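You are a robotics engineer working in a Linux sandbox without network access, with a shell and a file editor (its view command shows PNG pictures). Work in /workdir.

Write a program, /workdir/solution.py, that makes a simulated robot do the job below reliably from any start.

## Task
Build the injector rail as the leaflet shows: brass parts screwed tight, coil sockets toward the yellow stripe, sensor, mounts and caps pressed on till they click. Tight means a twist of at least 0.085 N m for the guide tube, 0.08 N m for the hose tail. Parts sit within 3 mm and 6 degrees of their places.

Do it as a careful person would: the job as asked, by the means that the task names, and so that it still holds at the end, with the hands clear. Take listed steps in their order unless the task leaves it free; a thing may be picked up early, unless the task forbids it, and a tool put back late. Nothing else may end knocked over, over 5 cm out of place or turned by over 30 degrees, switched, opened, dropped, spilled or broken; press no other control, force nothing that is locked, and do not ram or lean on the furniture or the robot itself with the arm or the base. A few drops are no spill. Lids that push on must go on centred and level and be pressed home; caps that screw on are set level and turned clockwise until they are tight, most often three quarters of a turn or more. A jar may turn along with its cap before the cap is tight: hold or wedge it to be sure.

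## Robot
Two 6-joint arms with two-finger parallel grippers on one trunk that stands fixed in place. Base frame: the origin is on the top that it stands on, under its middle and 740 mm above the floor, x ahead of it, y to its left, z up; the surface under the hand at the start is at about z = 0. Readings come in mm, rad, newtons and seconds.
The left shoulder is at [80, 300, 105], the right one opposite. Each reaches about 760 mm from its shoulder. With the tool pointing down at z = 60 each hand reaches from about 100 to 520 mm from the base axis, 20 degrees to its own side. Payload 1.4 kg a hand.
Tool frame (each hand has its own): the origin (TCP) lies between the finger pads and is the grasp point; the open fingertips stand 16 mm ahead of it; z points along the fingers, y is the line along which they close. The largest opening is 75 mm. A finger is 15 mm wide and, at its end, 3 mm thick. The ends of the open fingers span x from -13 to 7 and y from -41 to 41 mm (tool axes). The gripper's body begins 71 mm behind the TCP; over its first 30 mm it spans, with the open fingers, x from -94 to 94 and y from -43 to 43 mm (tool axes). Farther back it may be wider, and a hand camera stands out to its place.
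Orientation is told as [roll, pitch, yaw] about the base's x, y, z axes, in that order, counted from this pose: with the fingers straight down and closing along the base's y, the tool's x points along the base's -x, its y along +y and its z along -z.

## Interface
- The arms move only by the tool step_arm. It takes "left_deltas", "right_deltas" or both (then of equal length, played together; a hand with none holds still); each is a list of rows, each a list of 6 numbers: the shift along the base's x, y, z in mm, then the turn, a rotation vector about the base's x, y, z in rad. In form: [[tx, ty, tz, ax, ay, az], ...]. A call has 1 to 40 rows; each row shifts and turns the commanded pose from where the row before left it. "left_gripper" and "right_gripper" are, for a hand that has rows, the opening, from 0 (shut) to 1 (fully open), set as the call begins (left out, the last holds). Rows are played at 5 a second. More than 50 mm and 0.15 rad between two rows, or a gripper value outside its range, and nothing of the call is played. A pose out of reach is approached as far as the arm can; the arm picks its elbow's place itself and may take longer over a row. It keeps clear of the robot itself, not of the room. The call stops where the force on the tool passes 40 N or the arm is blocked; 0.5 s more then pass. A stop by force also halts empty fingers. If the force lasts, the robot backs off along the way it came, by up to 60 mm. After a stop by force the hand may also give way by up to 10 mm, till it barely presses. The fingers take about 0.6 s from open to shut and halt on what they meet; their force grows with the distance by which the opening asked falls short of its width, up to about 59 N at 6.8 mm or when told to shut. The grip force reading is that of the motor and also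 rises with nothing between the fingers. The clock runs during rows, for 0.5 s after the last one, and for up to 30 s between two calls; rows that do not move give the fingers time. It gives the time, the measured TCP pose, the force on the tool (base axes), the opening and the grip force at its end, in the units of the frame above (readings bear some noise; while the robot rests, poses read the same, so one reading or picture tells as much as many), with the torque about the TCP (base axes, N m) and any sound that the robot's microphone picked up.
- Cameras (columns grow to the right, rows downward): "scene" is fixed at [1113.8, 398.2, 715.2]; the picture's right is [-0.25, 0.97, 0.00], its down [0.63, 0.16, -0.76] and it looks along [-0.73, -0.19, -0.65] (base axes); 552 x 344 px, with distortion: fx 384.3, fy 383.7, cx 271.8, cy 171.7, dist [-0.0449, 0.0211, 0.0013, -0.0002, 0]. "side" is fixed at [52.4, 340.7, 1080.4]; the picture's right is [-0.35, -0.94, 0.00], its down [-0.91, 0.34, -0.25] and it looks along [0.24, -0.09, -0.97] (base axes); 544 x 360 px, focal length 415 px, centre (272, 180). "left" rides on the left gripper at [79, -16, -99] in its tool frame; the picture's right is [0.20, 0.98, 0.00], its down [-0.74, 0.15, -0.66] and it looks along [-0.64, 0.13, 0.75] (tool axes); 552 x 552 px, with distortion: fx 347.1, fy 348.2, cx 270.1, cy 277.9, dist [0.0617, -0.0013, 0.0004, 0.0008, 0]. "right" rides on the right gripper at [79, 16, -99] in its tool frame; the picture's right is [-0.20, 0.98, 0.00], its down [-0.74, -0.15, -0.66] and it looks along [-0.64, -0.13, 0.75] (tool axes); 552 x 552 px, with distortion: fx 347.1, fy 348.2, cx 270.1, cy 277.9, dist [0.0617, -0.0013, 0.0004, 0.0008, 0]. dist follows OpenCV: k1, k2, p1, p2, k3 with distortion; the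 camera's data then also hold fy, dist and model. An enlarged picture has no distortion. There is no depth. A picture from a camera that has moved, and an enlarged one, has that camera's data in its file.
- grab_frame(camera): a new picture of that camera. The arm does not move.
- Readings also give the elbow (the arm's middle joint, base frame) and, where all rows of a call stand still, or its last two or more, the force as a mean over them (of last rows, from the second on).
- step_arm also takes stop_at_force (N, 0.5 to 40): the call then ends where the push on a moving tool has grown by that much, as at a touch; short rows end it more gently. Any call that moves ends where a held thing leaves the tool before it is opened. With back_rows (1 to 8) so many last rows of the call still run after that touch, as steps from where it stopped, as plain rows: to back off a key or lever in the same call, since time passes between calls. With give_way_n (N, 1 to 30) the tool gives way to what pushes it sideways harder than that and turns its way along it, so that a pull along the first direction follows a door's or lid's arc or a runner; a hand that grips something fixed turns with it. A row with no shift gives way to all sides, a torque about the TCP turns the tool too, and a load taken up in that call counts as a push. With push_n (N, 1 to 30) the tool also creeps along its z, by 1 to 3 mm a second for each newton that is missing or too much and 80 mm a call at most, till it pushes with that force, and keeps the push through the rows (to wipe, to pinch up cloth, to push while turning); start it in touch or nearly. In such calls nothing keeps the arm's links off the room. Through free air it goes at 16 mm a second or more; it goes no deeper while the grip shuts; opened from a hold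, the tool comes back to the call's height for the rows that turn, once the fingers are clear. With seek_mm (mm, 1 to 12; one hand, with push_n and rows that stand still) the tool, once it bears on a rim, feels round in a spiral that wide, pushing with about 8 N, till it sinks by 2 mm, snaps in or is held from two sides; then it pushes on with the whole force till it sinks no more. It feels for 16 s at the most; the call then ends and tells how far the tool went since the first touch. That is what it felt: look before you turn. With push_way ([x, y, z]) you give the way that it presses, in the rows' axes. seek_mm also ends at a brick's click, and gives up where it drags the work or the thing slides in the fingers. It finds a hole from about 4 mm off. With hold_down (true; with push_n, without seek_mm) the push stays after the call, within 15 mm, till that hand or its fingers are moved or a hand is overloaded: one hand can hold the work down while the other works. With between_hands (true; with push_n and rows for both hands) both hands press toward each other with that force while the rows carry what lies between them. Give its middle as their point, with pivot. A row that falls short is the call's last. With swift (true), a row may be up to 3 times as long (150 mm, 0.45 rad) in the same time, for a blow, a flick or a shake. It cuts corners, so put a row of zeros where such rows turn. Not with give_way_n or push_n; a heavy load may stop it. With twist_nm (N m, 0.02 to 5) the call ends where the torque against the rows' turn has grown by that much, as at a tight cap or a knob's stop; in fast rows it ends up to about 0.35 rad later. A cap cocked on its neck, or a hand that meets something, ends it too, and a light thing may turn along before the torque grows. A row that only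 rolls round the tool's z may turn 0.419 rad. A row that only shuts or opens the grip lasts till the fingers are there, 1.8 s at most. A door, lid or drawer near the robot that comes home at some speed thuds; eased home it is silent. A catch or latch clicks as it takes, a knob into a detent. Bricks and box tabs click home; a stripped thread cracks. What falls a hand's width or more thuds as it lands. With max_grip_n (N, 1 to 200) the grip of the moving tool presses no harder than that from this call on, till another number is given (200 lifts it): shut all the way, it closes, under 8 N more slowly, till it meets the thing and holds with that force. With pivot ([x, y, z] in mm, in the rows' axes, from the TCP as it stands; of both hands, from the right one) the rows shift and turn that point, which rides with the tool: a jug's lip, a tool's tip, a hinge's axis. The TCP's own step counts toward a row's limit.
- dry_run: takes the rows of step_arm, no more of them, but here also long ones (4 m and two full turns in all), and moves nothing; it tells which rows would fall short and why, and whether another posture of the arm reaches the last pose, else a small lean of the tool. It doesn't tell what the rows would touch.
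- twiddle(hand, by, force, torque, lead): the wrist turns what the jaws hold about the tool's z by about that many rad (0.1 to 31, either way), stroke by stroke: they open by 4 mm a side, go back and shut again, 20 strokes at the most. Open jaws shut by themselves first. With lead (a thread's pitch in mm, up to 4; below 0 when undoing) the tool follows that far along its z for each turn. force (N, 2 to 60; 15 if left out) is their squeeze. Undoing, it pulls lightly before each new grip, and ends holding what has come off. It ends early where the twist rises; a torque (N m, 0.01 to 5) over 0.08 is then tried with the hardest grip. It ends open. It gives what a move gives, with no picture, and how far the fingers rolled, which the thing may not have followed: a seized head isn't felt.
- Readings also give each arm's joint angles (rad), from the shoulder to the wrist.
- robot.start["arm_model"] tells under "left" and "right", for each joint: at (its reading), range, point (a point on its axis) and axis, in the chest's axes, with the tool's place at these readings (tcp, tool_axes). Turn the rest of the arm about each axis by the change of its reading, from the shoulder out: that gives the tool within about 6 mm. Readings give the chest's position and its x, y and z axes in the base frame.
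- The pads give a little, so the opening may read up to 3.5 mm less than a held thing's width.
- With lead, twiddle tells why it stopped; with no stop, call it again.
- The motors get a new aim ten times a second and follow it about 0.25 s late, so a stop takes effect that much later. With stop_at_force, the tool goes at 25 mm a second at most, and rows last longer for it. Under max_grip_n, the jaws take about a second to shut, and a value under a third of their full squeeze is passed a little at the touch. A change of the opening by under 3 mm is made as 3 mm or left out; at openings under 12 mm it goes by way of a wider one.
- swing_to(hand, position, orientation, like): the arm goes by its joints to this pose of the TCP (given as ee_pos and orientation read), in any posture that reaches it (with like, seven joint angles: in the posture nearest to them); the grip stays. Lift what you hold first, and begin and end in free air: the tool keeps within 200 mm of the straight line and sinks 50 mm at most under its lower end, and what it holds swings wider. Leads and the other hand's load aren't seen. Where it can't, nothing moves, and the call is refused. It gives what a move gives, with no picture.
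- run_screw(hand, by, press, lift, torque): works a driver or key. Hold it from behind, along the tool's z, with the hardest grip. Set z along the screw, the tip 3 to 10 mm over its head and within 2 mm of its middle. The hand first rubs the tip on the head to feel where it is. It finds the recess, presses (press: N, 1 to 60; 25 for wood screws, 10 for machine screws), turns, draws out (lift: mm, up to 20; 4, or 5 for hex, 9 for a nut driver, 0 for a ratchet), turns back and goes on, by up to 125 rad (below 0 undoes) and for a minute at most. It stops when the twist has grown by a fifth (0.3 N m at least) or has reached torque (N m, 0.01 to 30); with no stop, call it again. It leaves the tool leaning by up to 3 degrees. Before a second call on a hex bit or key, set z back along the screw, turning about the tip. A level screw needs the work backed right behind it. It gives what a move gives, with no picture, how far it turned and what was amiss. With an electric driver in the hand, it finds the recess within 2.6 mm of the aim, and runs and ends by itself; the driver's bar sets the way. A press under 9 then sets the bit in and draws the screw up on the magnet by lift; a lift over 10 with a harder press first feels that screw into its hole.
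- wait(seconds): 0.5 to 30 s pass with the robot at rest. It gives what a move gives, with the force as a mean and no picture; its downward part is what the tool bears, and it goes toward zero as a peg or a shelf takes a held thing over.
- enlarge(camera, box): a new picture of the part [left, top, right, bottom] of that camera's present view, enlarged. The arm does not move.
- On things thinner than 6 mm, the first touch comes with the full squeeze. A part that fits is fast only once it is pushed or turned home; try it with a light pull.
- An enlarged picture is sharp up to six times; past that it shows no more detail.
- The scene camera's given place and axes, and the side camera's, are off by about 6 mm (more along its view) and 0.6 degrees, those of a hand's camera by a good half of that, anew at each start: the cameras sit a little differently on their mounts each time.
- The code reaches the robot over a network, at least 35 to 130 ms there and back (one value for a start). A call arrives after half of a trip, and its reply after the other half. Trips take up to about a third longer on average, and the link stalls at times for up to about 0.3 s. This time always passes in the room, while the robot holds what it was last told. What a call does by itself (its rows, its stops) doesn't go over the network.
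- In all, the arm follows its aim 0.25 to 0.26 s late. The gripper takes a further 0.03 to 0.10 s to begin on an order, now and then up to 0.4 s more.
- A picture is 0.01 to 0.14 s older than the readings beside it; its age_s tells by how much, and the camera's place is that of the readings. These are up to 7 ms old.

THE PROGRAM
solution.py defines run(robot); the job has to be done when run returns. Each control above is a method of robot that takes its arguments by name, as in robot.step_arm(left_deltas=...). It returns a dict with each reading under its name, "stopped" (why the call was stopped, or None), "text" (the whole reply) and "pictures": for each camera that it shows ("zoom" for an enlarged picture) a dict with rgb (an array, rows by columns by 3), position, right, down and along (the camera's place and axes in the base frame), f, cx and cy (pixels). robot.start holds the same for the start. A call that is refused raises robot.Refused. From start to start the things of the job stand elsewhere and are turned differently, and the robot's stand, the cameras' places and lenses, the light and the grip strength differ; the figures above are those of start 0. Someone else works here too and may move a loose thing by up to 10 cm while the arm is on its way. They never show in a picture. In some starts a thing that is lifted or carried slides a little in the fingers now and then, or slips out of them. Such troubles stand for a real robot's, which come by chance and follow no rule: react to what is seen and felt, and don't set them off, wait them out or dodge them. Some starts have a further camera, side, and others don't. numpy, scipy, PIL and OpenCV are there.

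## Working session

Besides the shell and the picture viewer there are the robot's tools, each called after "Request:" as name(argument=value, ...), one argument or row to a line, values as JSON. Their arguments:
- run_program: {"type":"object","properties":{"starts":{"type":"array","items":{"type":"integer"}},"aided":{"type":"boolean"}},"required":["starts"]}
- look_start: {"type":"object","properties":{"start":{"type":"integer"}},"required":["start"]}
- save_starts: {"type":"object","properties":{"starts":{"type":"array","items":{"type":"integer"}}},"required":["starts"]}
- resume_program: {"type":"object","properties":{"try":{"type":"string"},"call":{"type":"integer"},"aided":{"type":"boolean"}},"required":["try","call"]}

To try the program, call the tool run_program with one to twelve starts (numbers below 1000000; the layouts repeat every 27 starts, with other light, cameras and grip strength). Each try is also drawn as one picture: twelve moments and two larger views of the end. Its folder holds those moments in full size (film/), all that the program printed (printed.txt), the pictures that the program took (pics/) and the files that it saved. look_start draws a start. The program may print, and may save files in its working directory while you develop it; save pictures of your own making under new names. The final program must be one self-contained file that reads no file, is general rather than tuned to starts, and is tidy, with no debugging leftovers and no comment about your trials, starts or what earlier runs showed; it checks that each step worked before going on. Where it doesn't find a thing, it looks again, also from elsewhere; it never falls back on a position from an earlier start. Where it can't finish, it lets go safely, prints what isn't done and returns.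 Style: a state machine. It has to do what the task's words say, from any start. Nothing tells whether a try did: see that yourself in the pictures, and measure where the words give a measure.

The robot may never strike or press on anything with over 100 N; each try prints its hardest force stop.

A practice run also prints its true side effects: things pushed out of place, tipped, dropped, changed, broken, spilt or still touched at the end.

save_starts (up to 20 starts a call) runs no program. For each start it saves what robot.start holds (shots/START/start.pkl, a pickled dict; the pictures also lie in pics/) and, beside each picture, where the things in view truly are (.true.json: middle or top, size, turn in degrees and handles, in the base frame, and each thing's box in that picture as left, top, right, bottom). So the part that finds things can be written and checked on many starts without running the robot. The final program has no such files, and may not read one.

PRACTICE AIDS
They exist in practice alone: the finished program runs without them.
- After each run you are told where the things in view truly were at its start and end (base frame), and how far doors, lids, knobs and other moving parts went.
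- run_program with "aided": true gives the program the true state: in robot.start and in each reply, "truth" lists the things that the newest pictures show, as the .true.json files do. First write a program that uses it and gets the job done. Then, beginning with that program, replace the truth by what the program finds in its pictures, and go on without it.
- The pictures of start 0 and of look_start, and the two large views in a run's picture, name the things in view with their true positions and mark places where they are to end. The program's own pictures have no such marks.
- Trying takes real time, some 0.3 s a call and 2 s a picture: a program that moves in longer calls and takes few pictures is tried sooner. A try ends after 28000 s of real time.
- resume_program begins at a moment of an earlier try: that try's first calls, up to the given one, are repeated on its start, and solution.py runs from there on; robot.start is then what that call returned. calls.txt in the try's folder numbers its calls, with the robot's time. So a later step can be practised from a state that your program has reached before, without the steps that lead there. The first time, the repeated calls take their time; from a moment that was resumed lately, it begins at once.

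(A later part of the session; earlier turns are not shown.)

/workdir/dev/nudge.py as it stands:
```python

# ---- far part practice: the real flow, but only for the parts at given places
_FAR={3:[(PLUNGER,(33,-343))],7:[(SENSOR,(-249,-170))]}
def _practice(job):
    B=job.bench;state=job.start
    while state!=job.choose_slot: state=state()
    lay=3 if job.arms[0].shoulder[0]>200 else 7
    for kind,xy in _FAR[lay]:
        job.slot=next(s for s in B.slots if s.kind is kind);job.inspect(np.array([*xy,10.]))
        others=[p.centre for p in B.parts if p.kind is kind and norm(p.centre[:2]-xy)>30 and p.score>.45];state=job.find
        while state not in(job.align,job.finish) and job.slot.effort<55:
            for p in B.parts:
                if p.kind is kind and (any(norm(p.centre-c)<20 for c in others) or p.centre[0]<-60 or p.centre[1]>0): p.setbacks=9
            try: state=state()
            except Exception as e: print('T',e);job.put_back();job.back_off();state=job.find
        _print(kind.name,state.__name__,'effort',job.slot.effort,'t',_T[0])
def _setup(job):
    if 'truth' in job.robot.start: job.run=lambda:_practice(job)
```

```bash
cd /workdir && ls && wc -l src/*.py dev/hooks.py dev/nudge.py && cat src/j_job.py
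```

```text
dev
log.txt
pics
runs
shots
solution.py
src
start0
   183 src/a_geo.py
   100 src/b_models.py
    81 src/b_parts.py
   232 src/c_vision.py
   192 src/d_calib.py
   310 src/d_find.py
   181 src/e_room.py
   169 src/f_arm.py
   160 src/g_bench.py
   333 src/h_plan.py
   161 src/i_eyes.py
   561 src/j_job.py
   120 dev/hooks.py
    18 dev/nudge.py
  2801 total
# ------------------------------------------------------------------- the job

MOST_EFFORT = 60
THREAD = 8 * math.pi
TIGHT_TWIST = 0.1
PROOF_TURN = 30 * DEG
PRESS_FORCES = (10, 16, 21, 26, 31, 34)
LEANS = np.array([0, 10, 20, 28, 36, 44]) * DEG


def widest_sweep(yaws):
    """The first yaw and the span of the longest unbroken run in some yaws that go clockwise in steps of 5 degrees."""
    runs = itertools.groupby(enumerate(yaws), lambda pair: round(pair[1] / 5 / DEG + pair[0]) % 72)
    run = max((list(run) for _, run in runs), key=len)
    return run[0][1], (len(run) - 1) * 5 * DEG


class Job:
    """The state machine. Each state is a method that returns the next state."""

    def __init__(self, robot):
        self.robot, self.calibration = robot, Calibration(robot.start)
        self.arms = [Arm(robot, hand, self.calibration) for hand in HANDS]
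        self.bench = Bench(self.calibration, self.arms)
        self.eyes = Eyes(self.bench)
        self.slot = self.part = self.planner = self.move = self.nudge = None
        self.held = self.aimed = self.taken_at = self.hover = None
        self.offset, self.slant, self.reviews, self.mishaps = np.eye(4), pose(DOWN), 0, []

    def run(self):
        state = self.start
        while state:
            try:
                state = state()
            except Exception as trouble:
                print("Trouble:", trouble)
                state = {self.put_back: self.back_off, self.back_off: self.get_bearings, self.finish: None}.get(
                    state, self.put_back)

    # Helpers

    def use(self, arm):
        for other in self.arms:
            if other is not arm and not other.parked:
                self.eyes.travel(other, park_posture(other.hand))
                other.parked = True
        self.arm = arm or self.arm
        return arm

    def spend(self, effort):
        """Counts the work on the present slot, so that it can't go on for ever."""
        self.slot.effort += effort
        if self.slot.effort > MOST_EFFORT:
            raise Trouble("too many attempts at the " + self.slot.kind.name)

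    def wake(self, arm):
        """Gets an arm ready that has not worked yet, and takes in what it sees."""
        arm.awake, bench, first = True, self.bench, not self.calibration.x.any()
        views = self.eyes.survey(self.use(arm))
        if first and not find_rail(views, self.calibration):
            arm.follow([arm.q, park_posture(arm.hand)])
            arm.parked = True
            return
        if first:
            bench.find_leaflet(views)
        else:
            for view in sorted(views, key=lambda view: -rail_marks_shown(view, self.calibration)):
                sight_rail(view, self.calibration)
        views += self.eyes.calibrate(arm)
        if first or bench.leaflet is None:
            bench.find_leaflet(views)
        if first or arm.calibrated:
            bench.update([bench.prepare(view) for view in views])

    def inspect(self, point):
        """Looks at a place from near by, with the arm that suits best. Gives whether that could be done."""
        for arm in sorted(self.arms, key=lambda arm: norm(arm.shoulder - point) - 200 * (arm is self.arm)):
            if arm.calibrated and self.eyes.go_to_see(self.use(arm), point, self.slot.viewpoints):
                self.bench.update([self.eyes.look(arm)[0]])
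                return True
        return False

    def has_lead(self):
        return any(part.kind is self.slot.kind and part.score > 0.42 and part.setbacks < 2 for part in self.bench.parts)

    def clicked(self):
        return any(arm.snapped for arm in self.arms)

    def carry(self, T):
        self.eyes.travel(self.arm, self.arm.solve(T, 0), load=load_balls(self.part.kind, self.held))
        self.must_hold()

    def must_hold(self):
        if abs(self.arm.width + 1 - grip_width(self.part.kind, self.move.grasp.held)) > 4:
            raise Trouble("the %s is not held as it should be" % self.part.kind.name)

    def measure_hold(self, view=None):
        """Looks at how the part sits in the fingers. Gives how far that is from the plan, in mm and degrees."""
        held = self.eyes.held_part(self.arm, self.part.kind, self.held, view)
        self.held = self.held if held is None else held
        return norm((self.held - self.move.held)[:3, 3]), angle(self.held[:3, 2], self.move.held[:3, 2]) / DEG

    def tool_for(self, height=0.0):
        """The tool's pose that brings the held part to some height over its target."""
        spin = 0 if self.part.kind is COIL else heading(inv(self.held) @ self.move.held)
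        return inv(self.offset) @ shift(z=height) @ self.move.target @ inv(self.held @ pose(rz(spin)))

    def foot(self):
        return (self.offset @ self.arm.pose @ self.held)[:3, 3]

    def sink(self):
        """Lowers the held part with a light push for as long as it goes down. Gives the height of its foot."""
        height = self.foot()[2]
        for count in range(7):
            self.arm.push(3, rows=7)
            self.must_hold()
            before, height = height, self.foot()[2]
            if height < self.slot.rest or count and before - height < 0.6:
                break
        return height

    def correct_offset(self, others=()):
        """Looks at the rail, to learn what error the calibration has left in this posture. Gives the view."""
        view, rail = self.eyes.look(self.arm, others)
        if rail is not None:
            self.offset = inv(rail.pose) @ inv(view.camera)
        return view

    def over(self, yaw, z):
        """The pose of a tool that stands over the slot at some height, and then leans about its fingers."""
        return pose(rz(yaw), apply(inv(self.offset), (*self.slot.pose[:2, 3], z))) @ self.slant

    def postures_over(self, arm, z, width):
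        """The yaws at which a tool can stand over the slot, as {yaw: posture}, clockwise in order."""
        space = Space(arm, self.bench.blocks(arm, [self.slot]), width)
        free = []
        for yaw in np.arange(0, 360, 5) * DEG:
            q, above = arm.solve(self.over(yaw, z), 0.1), arm.solve(self.over(yaw, z + 30), 0.02)
            if (q is not None and above is not None and above[2] > STRAIGHT_ELBOW and space.room(q) > 0.5
                    and not self.bench.is_barred(self.over(yaw, z))):
                free.append((yaw, q))
        return dict(sorted(free, key=lambda pair: -pair[1][5]))

    def free_yaws(self, z, width, merit=bool):
        """Chooses the arm for the part in the slot, and the least lean whose yaws merit a 1. Gives the postures."""
        options, reach, self.offset = [], shift(z=-PAD if width else -16), np.eye(4)
        arms = sorted((arm for arm in self.arms if arm.calibrated),
                      key=lambda arm: (self.slot.worked_by.count(arm) // 2, arm is not self.arm))
        for lean, arm in itertools.product(LEANS, arms):
            self.slant = reach @ pose(ry(-lean) @ DOWN) @ reach
            postures = self.postures_over(arm, z, width)
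            if postures:
                options.append((-merit(list(postures)), arm, self.slant, postures))
                if options[-1][0] <= -1:
                    break
        if not options:
            raise Trouble("no room over the " + self.slot.kind.name)
        _, arm, self.slant, postures = cheapest(options)
        self.slot.worked_by.append(self.use(arm))
        return postures

    def permits(self, arm, T, out=np.eye(4)):
        """Whether the robot lets an arm into a pose and out of it by some shift. If not, the pose is barred."""
        postures = [arm.solve(T, 0), arm.solve(out @ T, 0)]
        if all(q is not None and (guard_room(q, arm.hand) >= 60 or arm.is_allowed(q)) for q in postures):
            return True
        self.bench.barred_poses.append(T)
        return False

    def come_down(self, yaw, z, width):
        arm = self.arm
        if not self.permits(arm, self.over(yaw, z), shift(z=30)):
            raise Trouble("the arm may not go over the " + self.slot.kind.name)
        self.eyes.travel(arm, arm.solve(self.over(yaw, z + 30), 0), width)
        arm.settle(self.over(yaw, z + 30), 2.0, tries=2)
        self.correct_offset()
        arm.slide(self.over(yaw, z + 22), 8)
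        arm.slide(self.over(yaw, z), 8)
        if arm.settle(self.over(yaw, z), 1.0, tries=3) > 3 and arm.settle(self.over(yaw, z), 1.5, tries=4) > 5:
            raise Trouble("the hand didn't get to the " + self.slot.kind.name)

    def arc(self, first, last, z):
        yaws = np.linspace(first, last, math.ceil(abs(last - first) / 0.135) + 2)[1:]
        return [self.arm.aim_at(self.over(yaw, z)) for yaw in yaws]

    def stroke(self, first, sweep, z, width, pushing=False, **options):
        """Grips the part in the slot, turns it clockwise, lets go and turns back. Gives the turn and any stop."""
        arm = self.arm
        arm.settle(self.over(first, z), 1.0, tries=3)
        arm.grip(0)
        if arm.width < 2 * self.slot.kind.radius - 5:
            raise Trouble("the fingers missed the " + self.slot.kind.name)
        aims = self.arc(first, first - sweep, z)
        stopped = arm.push(2, aims, **options) if pushing else arm.play(aims, **options)
        turned = sweep / 2 + wrap(first - sweep / 2 - heading(arm.pose[:3, :3] @ DOWN))
        arm.grip(width)
        arm.play(self.arc(first - turned, first, z))
        return turned, stopped

    # States

    def start(self):
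        for arm in self.arms:
            arm.follow([arm.q, np.array([arm.q[0], -0.1, 1.45, 1.45, 0, 0])], 0)
        self.arms[1].follow([self.arms[1].q, park_posture("right")])
        self.arms[1].parked = True
        return self.get_bearings

    def get_bearings(self):
        if any(arm.calibrated for arm in self.arms):
            return self.choose_slot
        asleep = [arm for arm in self.arms if not arm.awake]
        if not asleep:
            print("The rail was not found.")
            return self.finish
        self.wake(asleep[0])
        return self.get_bearings

    def choose_slot(self):
        for self.slot in self.bench.slots:
            slot = self.slot
            if not slot.done and slot.effort <= MOST_EFFORT and (slot.needs is None or slot.needs.done):
                return self.check if slot.filled else self.find
        return self.review if self.reviews < 1 else self.finish

    def find(self):
        while self.mishaps:
            self.inspect(self.mishaps.pop())
        parts = [part for part in self.bench.parts if part.kind is self.slot.kind and part.setbacks < 4]
        if not parts:
            return self.search
        self.spend(0.3)
        part = max(parts, key=lambda part: 3 * min(part.score, 0.5) - part.setbacks - norm(part.centre) / 2000)
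        part.setbacks += 1
        if not self.inspect(part.centre):
            part.setbacks += 2
            return self.find
        part = next((other for other in self.bench.parts if other.kind is part.kind and overlap(other, part)), part)
        self.part = self.eyes.loose_part(self.arm, part)
        if self.part is None:
            self.bench.dismissed.append(part)
            return self.find
        return self.find if part.kind is COIL and self.part.clarity < CLEAR and part.setbacks < 2 else self.plan

    def search(self):
        self.spend(5)
        bench, kind = self.bench, self.slot.kind
        bench.parts = [part for part in bench.parts if part.kind.paint != kind.paint]
        bench.fallen.add(kind)
        self.slot.searches += 1
        if self.slot.searches % 2 == 0:
            return self.comb
        if self.slot.searches > 1:
            bench.dismissed = bench.dismissed[1::2]
        for arm in sorted(self.arms, key=lambda arm: arm is not self.arm):
            if not arm.awake:
                self.wake(arm)
            elif arm.calibrated:
                bench.update([bench.prepare(view) for view in self.eyes.survey(self.use(arm))])
            if self.has_lead():
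                return self.find
        for part in in_holder(kind):
            bench.enter(part)
        return self.find

    def comb(self):
        spots = self.slot.unseen or self.bench.lookouts()
        while spots and not self.has_lead():
            spots.sort(key=lambda spot: -norm(spot - self.arm.pose[:3, 3]))
            self.inspect(spots.pop())
        self.slot.unseen = spots
        return self.find

    def plan(self):
        self.spend(0.5)
        ready = [arm for arm in self.arms if arm.calibrated]
        groups = [ready] + [self.arms] * any(not arm.awake for arm in self.arms)
        for daring, group in itertools.product((False, True), groups):
            self.planner = Planner(self.bench, group, self.part, self.slot, daring)
            self.move = self.planner.next_move()
            if self.move:
                return self.approach
        return self.reach_behind

    def reach_behind(self):
        self.spend(1)
        part, self.nudge = self.part, self.planner.nudge()
        if self.nudge is None:
            return self.make_way
        arm, T, way = self.nudge
        part.setbacks = 0
        if not arm.awake:
            self.wake(arm)
            return self.find
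        if not (self.permits(arm, T, shift(z=RAKE_HOVER)) and self.permits(arm, T, shift(*way))):
            return self.reach_behind
        self.eyes.travel(self.use(arm), arm.solve(shift(z=RAKE_HOVER) @ T, 0), 0)
        arm.settle(shift(z=RAKE_HOVER) @ T, 2.0, tries=3)
        self.part = self.eyes.loose_part(arm, part) or part
        self.planner = Planner(self.bench, [arm], self.part, self.slot, True)
        return self.reach_behind if norm(self.part.centre - part.centre) > 3.5 else self.draw_nearer

    def make_way(self):
        part = self.part
        part.setbacks += 1
        others = [(norm(other.centre - part.centre), other) for other in self.bench.parts if not other.setbacks]
        if not others or cheapest(others)[0] > 200:
            raise Trouble("no way to take the " + part.kind.name)
        self.part = cheapest(others)[1]
        self.planner = Planner(self.bench, self.planner.arms, self.part, self.slot, True)
        return self.reach_behind

    def draw_nearer(self):
        self.spend(2)
        part, (arm, T, way) = self.part, self.nudge
        self.bench.failed_poses.append(T)
        arm.slide(shift(z=6) @ T, 6)
        arm.settle(shift(z=6) @ T, 1.5, tries=3)
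        arm.push(2, rows=6)
        arm.play(between(arm.command, shift(*way @ arm.base[:3, :3]) @ arm.command, 4, 1))
        self.bench.forget(part)
        self.bench.enter(Part(part.kind, part.stance, shift(*way) @ part.place, seen_from=900))
        self.bench.fallen.add(part.kind)
        arm.rise(PICK_HOVER)
        return self.find

    def approach(self):
        arm, grasp, part = self.move.arm, self.move.grasp, self.part
        if not arm.awake:
            self.wake(arm)
            part.setbacks = 0
            return self.find
        self.aimed, out = part.place @ grasp.tool, shift(z=PICK_HOVER)
        if not (self.permits(arm, self.aimed, out) and self.permits(arm, self.move.goal)):
            return self.plan
        self.eyes.travel(self.use(arm), arm.solve(out @ self.aimed, 0), self.move.opening)
        self.part = self.eyes.loose_part(arm, part)
        if self.part is None:
            self.bench.failed_poses.append(self.aimed)
            return self.find if self.inspect(part.centre) else self.search
        place = self.part.place if directed(part.kind, part.stance) else pose(part.place[:3, :3], self.part.place[:3, 3])
        if (self.part.stance != part.stance or abs(heading(inv(part.place) @ place)) > 20 * DEG
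                or not self.planner.still_suits(self.move, place)):
            return self.plan
        self.aimed = self.taken_at = place @ grasp.tool
        self.hover = out @ self.taken_at
        return self.pick

    def pick(self):
        arm, T = self.arm, self.taken_at
        near = T @ small(0.75 * gap(T, self.hover))
        arm.slide(near)
        arm.settle(near, 2.0, tries=2)
        arm.slide(T, 8)
        if arm.settle(T, 1.0, tries=3) > 3 and arm.settle(T, 1.5, tries=4) > 6:
            raise Trouble("the hand didn't get to the " + self.part.kind.name)
        self.held, self.offset = centred(self.part.kind, inv(arm.pose) @ self.part.pose), np.eye(4)
        arm.grip(0)
        self.bench.forget(self.part)
        self.must_hold()
        arm.slide(self.hover, 10)
        if arm.pose[2, 3] < T[2, 3] + 10:
            raise Trouble("what the fingers hold doesn't come loose")
        self.must_hold()
        self.measure_hold()
        return self.aim

    def aim(self):
        move = self.planner.amend(self.move, self.held)
        if move is None:
            raise Trouble("the %s sits badly in the fingers" % self.part.kind.name)
        self.move, self.aimed = move, move.goal
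        return self.align if move.into else self.set_down

    def set_down(self):
        arm, move, self.offset = self.arm, self.move, np.eye(4)
        self.carry(self.tool_for(PICK_HOVER))
        mm, degrees = self.measure_hold()
        if mm > 2.5 or degrees > 3:
            self.spend(1)
            return self.aim
        arm.slide(self.tool_for(6), 10)
        arm.slide(self.tool_for(), 3)
        arm.settle(self.tool_for(), 1.0, tries=2)
        arm.grip(release_width(self.part.kind, move))
        self.bench.enter(move.result)
        self.part, self.held, self.aimed = move.result, None, None
        arm.rise(PICK_HOVER)
        return self.plan

    def align(self):
        arm, slot, kind = self.arm, self.slot, self.slot.kind
        entry = slot.entry - slot.pose[2, 3]
        self.carry(self.tool_for(entry + 2 * SEAT_HOVER + 4))
        arm.slide(self.tool_for(entry + SEAT_HOVER), 6)
        for _ in range(4):
            self.must_hold()
            view = self.correct_offset([(kind.model, arm.pose @ self.held)])
            mm, degrees = self.measure_hold(None if kind is COIL else view)
            if mm > 5 or degrees > 6:
                self.spend(1)
                arm.rise(15)
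                return self.aim
            miss = norm(self.foot()[:2] - slot.pose[:2, 3])
            arm.slide(self.tool_for(entry + SEAT_HOVER - 3), 4)
            arm.settle(self.tool_for(entry + SEAT_HOVER - 3), 0.5, self.held[:3, 3], 5)
            if miss < 2.5:
                break
        self.must_hold()
        return self.insert

    def insert(self):
        arm, slot = self.arm, self.slot
        for each in self.arms:
            each.snapped = False
        if self.sink() > slot.rest + 1.3:
            arm.push(6, rows=3, seek_mm=4)
            if self.sink() > slot.rest + 1.3 + slot.misses + 2 * (slot.fastening == "screw") and not arm.snapped:
                arm.rise(slot.entry + SEAT_HOVER - self.foot()[2])
                slot.misses += 1
                self.spend(4)
                return self.align
        slot.filled, slot.fast, slot.seen = True, arm.snapped, shift(z=slot.rest - slot.pose[2, 3]) @ slot.pose
        return self.let_go

    def let_go(self):
        arm = self.arm
        arm.slide(arm.pose, 5)
        arm.grip(grip_width(self.slot.kind, self.held) + LET_GO)
        self.held = self.aimed = None
        arm.rise(45)
        return self.check

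    def check(self):
        slot = self.slot
        self.spend(1)
        seen = self.eyes.seated_part(self.arm, slot) if norm(self.arm.pose[:3, 3] - slot.pose[:3, 3]) < 120 else None
        for _ in range(2):
            if seen is None and self.inspect(slot.pose[:3, 3] + 10 * UP):
                seen = self.eyes.seated_part(self.arm, slot)
        if seen is None:
            slot.filled = False
            self.bench.fallen.add(slot.kind)
            raise Trouble("the %s is not in its place" % slot.kind.name)
        slot.seen, d = seen, gap(slot.pose, seen)
        if slot.fastening == "screw" and not (slot.fast and d[2] < 2):
            return self.screw
        if slot.fastening == "press" and not (slot.fast and d[2] < 3):
            return self.press
        if slot.kind is COIL and abs(d[5]) > 2.5 * DEG:
            return self.turn_coil
        slot.done = True
        return self.choose_slot

    def screw(self):
        slot, kind = self.slot, self.slot.kind
        self.spend(5)
        width, z = 2 * kind.radius + 11, slot.pose[2, 3] + kind.grips[-1] + PAD + 3
        first, sweep = widest_sweep(list(self.free_yaws(z, width, lambda yaws: widest_sweep(yaws)[1] / 1.2)))
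        left = THREAD + 0.3
        self.come_down(first, z, width)
        for count in range(math.ceil(THREAD / max(sweep, 1.0)) + 6):
            turned, stopped = self.stroke(first, min(sweep, left), z, width, count == 0, twist_nm=TIGHT_TWIST)
            left -= turned
            if stopped or left < 0.2:
                before = self.eyes.seated_part(self.arm, slot)
                self.stroke(first, PROOF_TURN, z, width)
                after = self.eyes.seated_part(self.arm, slot)
                slot.fast = (before is not None and after is not None
                             and abs(wrap(6 * (heading(after) - heading(before)))) < 6 * 12 * DEG)
                if slot.fast:
                    break
                left = max(left - PROOF_TURN, 1.6)
        self.arm.rise(40)
        return self.check

    def press(self):
        slot, kind = self.slot, self.slot.kind
        self.spend(5)
        gripping, slot.presses = slot.presses % 3 == 1, slot.presses + 1
        width, z = (2 * kind.radius + 11, kind.grips[-1] + PAD) if gripping else (0, kind.length + 16 + 4)
        z += slot.seen[2, 3]
        postures, arm = self.free_yaws(z, width), self.arm
        yaw = min(postures, key=lambda yaw: 2 * abs(postures[yaw][5]) + abs(postures[yaw][5] - arm.q[5]))
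        self.come_down(yaw, z, width)
        if gripping:
            arm.grip(0)
        else:
            arm.push(4, rows=4)
        q = arm.read_q
        for force in PRESS_FORCES:
            if self.clicked() or arm.bear_down(q, force):
                break
        slot.firm_presses += arm.reading[arm.hand + "_contact_force"][2] > 25
        slot.fast = self.clicked() or slot.firm_presses > 3
        arm.bear_down(q, 0)
        arm.grip(width)
        arm.rise(35)
        return self.check

    def turn_coil(self):
        slot = self.slot
        self.spend(3)
        width, z = 2 * COIL.radius + LET_GO, slot.seen[2, 3] + COIL.grips[-1] + PAD
        error = wrap(heading(slot.seen) - heading(slot.pose))
        postures = self.free_yaws(z, width, lambda yaws: np.abs(np.cos(np.array(yaws) - error)).max() + 0.1)
        yaw = min(postures, key=lambda yaw: abs(math.sin(yaw - error)) + 0.01 * abs(postures[yaw][5]))
        self.come_down(yaw, z, width)
        self.arm.grip(0)
        error += wrap(yaw - heading(self.arm.pose[:3, :3] @ DOWN))
        self.arm.play(self.arc(yaw, yaw - error, z))
        self.arm.grip(width)
        self.arm.rise(45)
        return self.check

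    def put_back(self):
        arm = self.arm
        if self.slot is not None:
            self.slot.effort += 2
        if self.aimed is not None:
            self.bench.failed_poses.append(self.aimed)
        if self.held is not None:
            self.bench.fallen.add(self.part.kind)
            if arm.width > 4:
                if norm((arm.pose - self.taken_at)[:3, 3]) > PICK_HOVER + 15:
                    arm.rise(20)
                    self.eyes.travel(arm, arm.solve(self.hover, 0), load=load_balls(self.part.kind, self.held))
                arm.slide(self.taken_at, 6)
        return self.back_off

    def back_off(self):
        arm = self.arm
        if self.held is not None:
            self.bench.enter(self.part)
            self.mishaps.append(arm.pose[:3, 3] * [1, 1, 0])
        self.held = self.aimed = None
        if arm.reading[arm.hand + "_gripper_force"] > 5 and arm.width > 4:
            arm.grip(min(arm.width + 12, FULL_WIDTH))
        if self.hover is not None and norm((arm.pose - self.taken_at)[:3, 3]) < PICK_HOVER - 10:
            arm.slide(self.hover, 10)
        elif arm.pose[2, 3] < 130:
            arm.rise(35)
        return self.get_bearings

    def review(self):
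        self.reviews += 1
        for slot in self.bench.slots:
            if slot.done and slot.kind is COIL:
                slot.done, slot.effort = False, MOST_EFFORT / 2
        return self.choose_slot

    def finish(self):
        for slot in self.bench.slots:
            if not slot.done:
                print("Not done: the %s at %+d mm along the rail" % (slot.kind.name, slot.pose[1, 3]))
        self.use(None)


def run(robot):
    Job(robot).run()
```

```bash
cd /workdir && cat src/h_plan.py src/f_arm.py
```

```text
# ------------------------------------------------------------------ planning

TIP_CORNERS = np.array([(x, y, 16.0) for x in (-4.8, 4.8) for y in (-1, 1)])
TIP_CLEARANCE, PAD = 2.5, 8.0
PICK_HOVER, RAKE_HOVER, SEAT_HOVER, LET_GO = 38.0, 32.0, 6.0, 7.0


def between_fingers(kind, held, margin=0.0):
    """Where the closing fingers meet a part: the least and the greatest y."""
    x, y, z = apply(held, kind.skin).T
    met = y[(z < 16 + margin) & (x < 4.8 + margin) & (x > 0.9 * z - 19.2 - 1.35 * margin)]
    return np.array([met.min(), met.max()]) if len(met) else np.zeros(2)


def across_socket(kind, held):
    return kind is COIL and abs(held[1, 0]) > 0.95


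def on_nut(kind, held):
    return kind.paint == "brass" and np.ptp(between_fingers(kind, held, -4.0)) > 22.5


def grip_width(kind, held):
    """The opening with which a part is held."""
    return 42.0 if across_socket(kind, held) else 25.5 if on_nut(kind, held) else 2 * kind.radius


def centred(kind, held):
    """A part's pose in the tool's frame after the closing fingers have centred and squared it."""
    axis = held[:3, 2]
    point = apply(held, (0, 0, -(held[:3, 3] - [0, 0, PAD]) @ axis))
    hinge = np.cross(axis, axis * [1, 0, 1])
    square = turn(hinge / (norm(hinge) + 1e-9) * math.asin(abs(axis[1])))
    held = pose(square, point * [1, 0, 1]) @ shift(*-point) @ held
    return held @ pose(rz(math.atan(held[1, 1] / held[1, 0]))) @ shift(-6) if across_socket(kind, held) else held


def misfit(kind, held):
    """By how much the fingers may close on something else than the section that they should take."""
    spans = np.array([np.ptp(between_fingers(kind, held, margin)) for margin in (-1.0, 1.0)])
    return 0.0 if on_nut(kind, held) else np.abs(spans - grip_width(kind, held)).max()


def clearance(T, width):
    """The height of the hand's lowest point."""
    balls = tool_balls("left", width)
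    return (balls[:, :3] @ T[2, :3] + T[2, 3] - balls[:, 3]).min()


class Grasp:
    """A way to take a part. tool: the tool's pose in the part's place; held: the part's pose in the tool's frame."""

    def __init__(self, kind, rest, tool, width, cost):
        self.tool, self.width, self.cost = tool, width, cost
        self.held = centred(kind, inv(tool) @ rest)


def plain_grasp(kind, stance, cost, R, height, skew=0.0):
    """The pads on the part's axis, or as near to it as the table lets them."""
    rest = kind.stances[stance]
    aside = 6 * across_socket(kind, inv(pose(R)) @ rest)
    T = pose(R, apply(rest, (aside, 0, height))) @ shift(z=-PAD)
    width = 2 * (kind.radius + aside) / math.cos(skew) + 16 * abs(math.tan(skew))
    lift = max(0.0, TIP_CLEARANCE - apply(T, TIP_CORNERS * [1, width / 2 + 7, 1])[:, 2].min()) / -R[2, 2]
    grasp = Grasp(kind, rest, T @ shift(z=-lift), width, cost)
    return grasp if lift < 11 and misfit(kind, grasp.held) < 1 and not on_nut(kind, grasp.held) else None


def grasps_for(kind, stance):
    """The usual ways to take a part in some stance, the best first. A positive tilt brings the camera down."""
    grasps = []
    if stance in LYING:
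        for spin, tilt, lean, skew, k in itertools.product(
                (0, 180), (48, 44, 38, 30, 20, 10, 0, -15, -30), (0, 10, -10, 20, -20),
                (0, 12, -12, 22, -22, 32, -32), range(len(kind.grips))):
            spread_of_pads = (kind.radius * abs(math.sin(skew * DEG)) + 4.8) / math.cos(skew * DEG)
            low, high = kind.body[0] + spread_of_pads, kind.body[1] - spread_of_pads
            if low < high and not (k and (lean or skew)):
                R = rx(lean * DEG) @ rz((spin + skew) * DEG) @ ry(-tilt * DEG) @ DOWN
                cost = abs(tilt) / 15 + abs(lean) / 3 + (skew / 7) ** 2 + k / 2
                height = kind.grips[k] if kind.length > 30 or abs(tilt) > 35 else kind.grips[k] - 4
                height = max((low + high) / 2, min(height, high - 3)) if skew else height
                options = (plain_grasp(kind, stance, cost + more / 2, R, height + more, skew * DEG)
                           for more in (0, 2, 4, 6) if not more or height + more < high + 2)
                grasps.append(next(filter(None, options), None))
    else:
        heights = kind.grips if stance == "upright" else [kind.length - h for h in kind.grips]
        for spin, tilt, k in itertools.product(range(0, 360, 15), (0, 10, 20, 30, 38, 45, 50, 55, -15, -30, -38),
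                                               range(len(heights))):
            awkward = 3 * (kind is COIL and abs(math.sin(spin * DEG)) > 0.4)
            R = rz(spin * DEG) @ ry(-tilt * DEG) @ DOWN
            grasps.append(plain_grasp(kind, stance, abs(tilt) / 5 + k + awkward, R, heights[k]))
    return sorted(filter(None, grasps), key=lambda grasp: grasp.cost)


GRASPS = {(kind, stance): grasps_for(kind, stance) for kind in KINDS for stance in kind.stances}


class Move:
    """Taking a part with one arm and putting it down again. into: the slot, or else result: the part afterwards."""

    def __init__(self, arm, grasp, opening, cost, held):
        self.arm, self.grasp, self.opening, self.cost, self.held = arm, grasp, opening, cost, held
        self.tilt = math.atan2(-held[0, 2], -held[2, 2])
        self.goal = self.into = self.result = None

    @property
    def target(self):
        """The pose in which the part is left."""
        return self.goal @ self.held

    def ending(self, cost, goal, into=None, result=None):
        move = Move(self.arm, self.grasp, self.opening, self.cost + cost, self.held)
        move.goal, move.into, move.result = goal, into, result
        return move


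def release_width(kind, move):
    """The opening with which a part is left on the table."""
    return min(move.opening, grip_width(kind, move.held) + 18)


def cheapest(options):
    return min(options, key=lambda option: option[0], default=None)


class Planner:
    """Finds the next move that brings a part toward its slot. A daring one goes nearer to things and to limits."""

    def __init__(self, bench, arms, part, slot, daring):
        self.bench, self.arms, self.part, self.slot, self.kind = bench, arms, part, slot, part.kind
        self.margin, self.daring, self.memory = 2.0 if daring else 4.0, daring, {}
        self.blocks = {arm: bench.blocks(arm, [part]) for arm in arms}
        self.to_base = {arm: inv(arm.base) for arm in arms}

    def once(self, work, *arguments, key=None):
        """What some work gives; it is done only the first time."""
        key = (work, key or arguments)
        if key not in self.memory:
            self.memory[key] = work(*arguments)
        return self.memory[key]

    def space(self, arm, width):
        return Space(arm, self.blocks[arm], width)

    def postures(self, arm, T, rise):
        """The postures at a pose and some way above it; None where the arm has none."""
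        postures = []
        for z in (0, rise):
            postures.append(inverse(self.to_base[arm] @ shift(z=z) @ T, arm.hand))
            if joint_room(postures[-1]) < 0.02 or arm.room_at(postures[-1]) < (0.035 if self.daring else 0.06):
                return None
        return postures

    def price(self, arm, T, width, rise, floor=0.0):
        """What it costs to come down to a pose from some way above it; None where that can't be done."""
        postures, space = self.postures(arm, T, rise), self.once(self.space, arm, width)
        room = space.room(postures[0], floor) if postures else -1
        if room < self.margin or space.room(postures[1]) < self.margin or self.bench.is_barred(T):
            return None
        failures = sum(likeness(T, other) for other in self.bench.failed_poses)
        strain = max(0.0, 0.25 - min(map(arm.room_at, postures)), STRAIGHT_ELBOW + 0.1 - postures[1][2])
        return max(0.0, 10 - room) / 2 + 10 * strain + 8 * failures

    def picks(self, part):
        """The ways to take a part, the cheapest for each way of holding it."""
        found = {}
        for arm, grasp in itertools.product(self.arms, GRASPS[self.kind, part.stance]):
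            key = self.hold(arm, grasp.held, 0.4)
            for extra, cost in ((18, 0), (11, 1.5)):
                if grasp.cost < min(found[key].cost if key in found else 99, 15 + 99 * (part is self.part)):
                    opening = min(round(grasp.width + extra), FULL_WIDTH)
                    price = self.price(arm, part.place @ grasp.tool, opening, PICK_HOVER, part.place[2, 3])
                    if price is not None:
                        if key not in found or grasp.cost + price + cost < found[key].cost:
                            found[key] = Move(arm, grasp, opening, grasp.cost + price + cost, grasp.held)
                        break
        return sorted(found.values(), key=lambda move: move.cost)

    def hold(self, arm, held, fineness=1.0):
        """A key that is the same for grasps that hold the part alike."""
        numbers = [*held[:3, 3], *50 * held[:3, 2], *10 * held[:3, 0] * (self.kind is COIL)]
        return (arm, *np.round(np.array(numbers) * fineness))

    def seating(self, pick):
        """The best (cost, tool pose) that puts a held part home, or None."""
        options, rise = [], self.slot.entry + 2 * SEAT_HOVER - self.slot.pose[2, 3] + 10
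        handy = (-68 if self.kind is SENSOR else -8) < pick.tilt / DEG < 36
        for spin in range(0, 1 if self.kind is COIL else 360, 10) if handy else ():
            T = self.slot.pose @ pose(rz(spin * DEG)) @ inv(pick.held)
            price = self.price(pick.arm, T, grip_width(self.kind, pick.held) + LET_GO, rise)
            if price is not None:
                options.append((price + abs(pick.arm.solve(T, 0)[5]) / 2, T))
        return cheapest(options)

    def endings(self, pick, stance):
        """Tool poses, in the frame of the new place, that leave the part in some stance; with their costs."""
        held, options = pick.held, []
        rolls = (0, 16, -16, 45, -45, 75, -75) if self.kind is COIL else (0, 180, 12, -12, 168, -168)
        for lean, roll in itertools.product((0, 4, -4, 8, -8, 12, -12), rolls if stance in LYING else [0]):
            spin = roll * DEG + (0 if self.kind is COIL else math.atan2(held[1, 0], held[1, 1]))
            T = pose(ry(lean * DEG)) @ self.kind.stances[stance] @ pose(rz(spin))
            T = self.kind.resting(T) @ inv(held)
            if T[2, 2] < 0 and clearance(T, grip_width(self.kind, held) + LET_GO) > TIP_CLEARANCE - 1.5:
                options.append((abs(lean) / 2 + 2 * bool(roll % 180), T))
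        return sorted(options, key=lambda option: option[0])[:3]

    def putting(self, pick, result):
        """The best (cost, tool pose) that leaves a held part as result; a round one may stand turned any way."""
        options, width = [], release_width(self.kind, pick)
        for cost, T in self.once(self.endings, pick, result.stance, key=(self.hold(pick.arm, pick.held), result.stance)):
            for spin in [0] if directed(self.kind, result.stance) else range(0, 360, 20):
                if not options or cost + 0.5 < cheapest(options)[0]:
                    goal = result.place @ pose(rz(spin * DEG)) @ T
                    price = self.price(pick.arm, goal, width, PICK_HOVER)
                    options += [] if price is None else [(cost + price, goal)]
        return cheapest(options)

    def finish(self, pick, result=None):
        """The move that starts with a pick and ends in the slot, or else as result; None if there is none."""
        key = self.hold(pick.arm, pick.held)
        if result is None:
            option = self.once(self.seating, pick, key=key)
            return option and pick.ending(*option, into=self.slot)
        option = self.once(self.putting, pick, result, key=(key, result))
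        return option and pick.ending(*option, result=result)

    def best_move(self, part, result=None):
        best = None
        for pick in self.once(self.picks, part)[:40]:
            if best and pick.cost >= best.cost:
                break
            move = self.finish(pick, result)
            best = move if move and (best is None or move.cost < best.cost) else best
        return best

    def stopovers(self):
        """Places and stances in which the part might be put down on its way."""
        target = self.slot.pose[:3, 3]
        groups = [[min(self.arms, key=lambda arm: norm(arm.shoulder - target))]] + [self.arms] * (len(self.arms) > 1)
        states = []
        for group in groups:
            spots = self.bench.free_spots(group, (2 * target + self.part.centre) / 3, [self.part])
            for stance, spot in itertools.product(self.kind.stances, spots):
                if self.part.stance in (stance, *self.kind.rare) or stance not in ("inverted", *self.kind.rare):
                    out = math.atan2(*(spot - group[0].shoulder[:2])[::-1])
                    turns = (90, -90, 135, -135, 180, 0) if directed(self.kind, stance) else (0,)
                    states += [Part(self.kind, stance, flat(*spot, out + a * DEG)) for a in turns]
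        return states

    def search(self, part, depth):
        """The first move of the best way that it finds with so many stopovers; its cost is that of the whole way."""
        if depth == 0:
            return self.best_move(part)
        moves, last_stance = [], "lying" if self.kind is SENSOR else "upright"
        for result in self.once(self.stopovers):
            if result is not part and (depth > 1 or result.stance == last_stance):
                move = self.best_move(part, result)
                then = move and self.once(self.search, result, depth - 1)
                if then:
                    move.cost += then.cost + 6
                    moves.append(move)
                    if len(moves) > 2 or part is not self.part:
                        break
        return min(moves, key=lambda move: move.cost, default=None)

    def next_move(self):
        best = None
        for depth in range(4):
            move = self.search(self.part, depth)
            if move and (best is None or move.cost < best.cost):
                best = move
            if best and best.cost < 10 * (depth + 1) + self.once(self.picks, self.part)[0].cost:
                break
        return best

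    def rakes(self, course):
        """Poses, with their costs, from which the closed fingers can draw the part along the table in some direction."""
        part, back = self.part, -rz(course)[:, 0]
        points = apply(part.pose, part.kind.skin) - part.place[:3, 3]
        points = points[np.abs(points @ rz(course)[:, 1]) < 8]
        top, edge = points[:, 2].max(), (points @ back).max()
        for tilt, lean, yaw, spin in itertools.product((-20, 0, 20, 40, 50, 56, 62, 68), (0, 20, -20, 38, -38),
                                                       (0, 5, -5, 10), (90, -90)):
            R = rz(course + yaw * DEG) @ ry(tilt * DEG) @ rx(lean * DEG) @ rz(spin * DEG) @ DOWN
            cost, slope = abs(tilt - 20) / 20 + abs(lean) / 10 + abs(yaw) / 5, math.tan(max(tilt, 0) * DEG)
            tips = [(more, back * (edge + 6 + depth * slope) + (top - depth) * UP)
                    for more, depth in ((0, top - 3), (2, 8), (5, 3))] + [(10, top * UP)]
            for more, tip in tips:
                yield cost + more, pose(R, part.place[:3, 3] + tip - 16 * R[:, 2])

    def strokes(self, course):
        """The shifts in some direction for which the part has a free path."""
        path = np.outer(np.arange(0, 121, 10), rz(course)[:, 0])
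        room = distances(self.blocks[self.arms[0]], self.part.centre + path)
        free = np.minimum.accumulate(room) >= min(room[0], self.kind.radius + 5 + 12 * (self.part.stance in LYING))
        return path[4::2][free[4::2]]

    def gain(self, way):
        """What it would cost to take the part after a shift."""
        moved = Part(self.kind, self.part.stance, shift(*way) @ self.part.place)
        remote = min(abs(norm(moved.centre - arm.shoulder) - 350) for arm in self.arms) / 20
        return remote + min([pick.cost for pick in self.picks(moved)], default=30)

    def nudge(self):
        """A way to draw the part to where it can be taken: the arm, the tool's first pose and its shift; or None."""
        floor, found = self.part.place[2, 3], []
        options = [(*rake, course) for course in np.arange(0, 360, 20) * DEG for rake in self.rakes(course)]
        for (cost, T, course), arm in itertools.product(sorted(options, key=lambda option: option[0]), self.arms):
            prices = []
            for way in [np.zeros(3), *self.once(self.strokes, course)]:
                prices.append(self.price(arm, shift(*way) @ T, 0, RAKE_HOVER, floor))
                if prices[-1] is None:
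                    break
                if way.any():
                    total = cost + max(prices) + norm(way) / 15 + self.once(self.gain, way, key=tuple(way))
                    found.append((total, arm, T, way))
            if len(found) > 1500:
                break
        return cheapest(found)[1:] if found else None

    def still_suits(self, move, place):
        """Whether a move's grasp can be made with the part a little off its place."""
        self.margin, self.daring = 1.5, True
        return self.price(move.arm, place @ move.grasp.tool, move.opening, PICK_HOVER, place[2, 3]) is not None

    def amend(self, move, held):
        """The rest of a move, planned anew for the part as it really sits in the fingers."""
        pick = Move(move.arm, move.grasp, move.opening, 0.0, held)
        self.memory = {(self.picks, (self.part,)): [pick]}
        return self.finish(pick, move.result) or self.next_move()


# ---------------------------------------------------------------------- arms

FULL_WIDTH = 75.0
GIVE = 1.3  # mm by which the arm yields to a newton
STIFFNESS = np.array([80, 80, 80, 15, 15, 15.0])  # N m for a radian, of each joint
STRAIGHT_ELBOW = 0.75  # below this angle the readings may stray by more than the calibration can follow
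HELD_UP = 9.5  # mm above its aim, from which on the hand must be resting on something


class Trouble(Exception):
    """A step did not work out."""


class Arm:
    """Moves one arm. Poses and postures are true ones, as far as the calibration knows them."""

    def __init__(self, robot, hand, calibration):
        self.robot, self.hand, self.calibration = robot, hand, calibration
        self.reading = robot.start
        self.command = read_pose(self.reading, hand)
        self.table = None
        self.awake = self.calibrated = self.parked = self.snapped = False

    @property
    def read_q(self):
        q = inverse(read_pose(self.reading, self.hand), self.hand)
        if joint_room(q) > -0.1:
            return q
        j, s = self.reading[self.hand + "_joint angles"], SIDE[self.hand]
        return np.array([-s * j[0], j[1], j[3], j[4], s * (j[5] - math.pi / 2), s * j[6]])

    @property
    def q(self):
        return self.read_q + self.calibration.joint_error(self.hand, self.read_q)

    @property
    def base(self):
        return self.calibration.base(self.hand)

    @property
    def shoulder(self):
        return apply(self.base, arm_base(self.hand))

    @property
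    def pose(self):
        return self.base @ forward(self.q, self.hand)

    @property
    def width(self):
        return self.reading[self.hand + "_gripper_width"]

    def to_read(self, q):
        return q - self.calibration.joint_error(self.hand, q)

    def room_at(self, q):
        return -1.0 if q is None else min(joint_room(self.to_read(q)), joint_room(q) + 0.03)

    def solve(self, T, margin=0.05):
        q = inverse(inv(self.base) @ T, self.hand)
        return q if self.room_at(q) > margin else None

    def aim(self, q):
        return forward(np.clip(self.to_read(q), JOINT_LOW + 0.012, JOINT_HIGH - 0.012), self.hand)

    def note(self, reading, trust):
        """Takes in a reply. The command is drawn toward the measured pose by some share, or more when far off."""
        self.reading = reading
        self.snapped |= "snap" in reading["text"] or "click" in reading["text"]
        d = gap(self.command, read_pose(reading, self.hand))
        if reading.get("stopped") or "out of reach" in reading["text"]:
            trust = 1.0
        elif trust:
            trust = max(trust, 1 - 3.5 / (norm(d[:3]) + 1e-9))
        self.command = self.command @ small(trust * d)

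    def rows(self, aims):
        return [[float(x) for x in (*(B - A)[:3, 3], *turn_vector(B[:3, :3] @ A[:3, :3].T))]
                for A, B in zip([self.command, *aims], aims)]

    def play(self, aims, width=None, trust=0.25, **options):
        """Plays poses, given as the readings would have them. Gives the reason for a stop, if there was one."""
        if width is not None:
            options[self.hand + "_gripper"] = float(np.clip(width / FULL_WIDTH, 0, 1))
        while aims:
            aims = [T for A, B in zip([self.command, *aims], aims) for T in between(A, B, 45, 0.145)]
            reading = self.robot.step_arm(**{self.hand + "_deltas": self.rows(aims[:40])}, **options)
            self.command, aims = aims[:40][-1], aims[40:]
            self.note(reading, trust)
            if reading.get("stopped") or aims and "would meet" in reading["text"]:
                return reading.get("stopped") or "it would meet the robot"
        return None

    def is_allowed(self, q):
        """Asks the robot whether it would let the arm into a posture."""
        aims = [self.aim(step) for step in np.linspace(self.q, q, 7)[1:]]
        return "no clear posture" not in self.robot.dry_run(**{self.hand + "_deltas": self.rows(aims)})["text"]

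    def follow(self, route, width=None):
        """Goes through some postures, gently at the start and at the end."""
        route = [self.q, *route[1:]]
        dense = [a + (b - a) * s for a, b in zip(route, route[1:]) for s in np.linspace(0, 1, 30)]
        aims = [self.aim(q) for q in dense]
        steps = [gap(A, B) for A, B in zip(aims, aims[1:])]
        rows = np.cumsum([0] + [max(norm(d[:3]) / 36, norm(d[3:]) / 0.115) + 1e-6 for d in steps])
        n = math.ceil(rows[-1]) + 1
        pace = np.cumsum([min(1.0, (i + 1) / 2, (n - i) / 2) for i in range(n)])
        at = pace / pace[-1] * rows[-1]
        postures = np.column_stack([np.interp(at, rows, column) for column in np.transpose(dense)])
        aims = [self.aim(q) for q in postures]
        stopped = self.play(aims + aims[-1:], width)
        if stopped:
            raise Trouble("the arm was stopped: " + stopped)

    def aim_at(self, T):
        q = inverse(inv(self.base) @ T, self.hand)
        if q is None:
            raise Trouble("a pose is out of reach")
        return self.aim(q)

    def slide(self, T, step=12.0, width=None):
        """Goes straight to a pose."""
        stopped = self.play(between(self.command, self.aim_at(T), step, 0.008 * step), width)
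        if stopped:
            raise Trouble("the arm was stopped: " + stopped)
        if self.pose[2, 3] > T[2, 3] + HELD_UP:
            raise Trouble("something is in the way under the hand")

    def settle(self, T, tolerance, point=(0, 0, 12), tries=6):
        """Corrects until a point of the tool is that near to its place; along the tool twice that will do."""
        for attempt in range(tries + 1):
            miss = (apply(self.pose, point) - apply(T, point)) @ T[:3, :3]
            if norm(miss * [1, 1, 0.5]) < tolerance * (1 + 0.08 * attempt) or attempt == tries:
                return norm(miss)
            self.command = self.command @ small(0.3 * gap(self.command, read_pose(self.reading, self.hand)))
            self.slide(T, 6)

    def push(self, force, aims=None, rows=5, **options):
        """Pushes straight down. The command then lies beyond the tool by as much as the arm yields."""
        way = (self.aim_at(shift(z=-5) @ self.pose) - self.aim_at(self.pose))[:3, 3]
        way /= norm(way)
        stopped = self.play(aims or [self.command] * rows, trust=1.0, push_n=force, push_way=way.tolist(), **options)
        borne = np.clip(-way @ self.reading[self.hand + "_contact_force"], 0, 40)
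        self.command = shift(*way * GIVE * borne * (not stopped)) @ self.command
        return stopped

    def bear_down(self, q, force):
        """Aims each joint as far past the read posture q as it yields when the tool presses straight down."""
        levers = np.array([(forward(q + step, self.hand) - forward(q, self.hand))[2, 3] for step in np.eye(6) * 1e-3])
        aim = forward(q - force * levers / STIFFNESS, self.hand)
        return self.play([*between(self.command, aim, 8, 0.05), aim], trust=0.0)

    def grip(self, width):
        self.play([self.command], width, 0.0)

    def rise(self, height, width=None):
        """Goes straight up, by less where the arm's reach ends."""
        for share in (1.0, 0.6, 0.3):
            T = shift(z=height * share) @ self.pose
            if self.solve(T, 0) is not None:
                self.slide(T, 10, width)
                self.settle(T, 4.0, tries=2)
                break

    def picture(self, box=None):
        if box is None:
            return self.robot.grab_frame(camera=self.hand)["pictures"][self.hand]
        return self.robot.enlarge(camera=self.hand, box=box)["pictures"]["zoom"]
```

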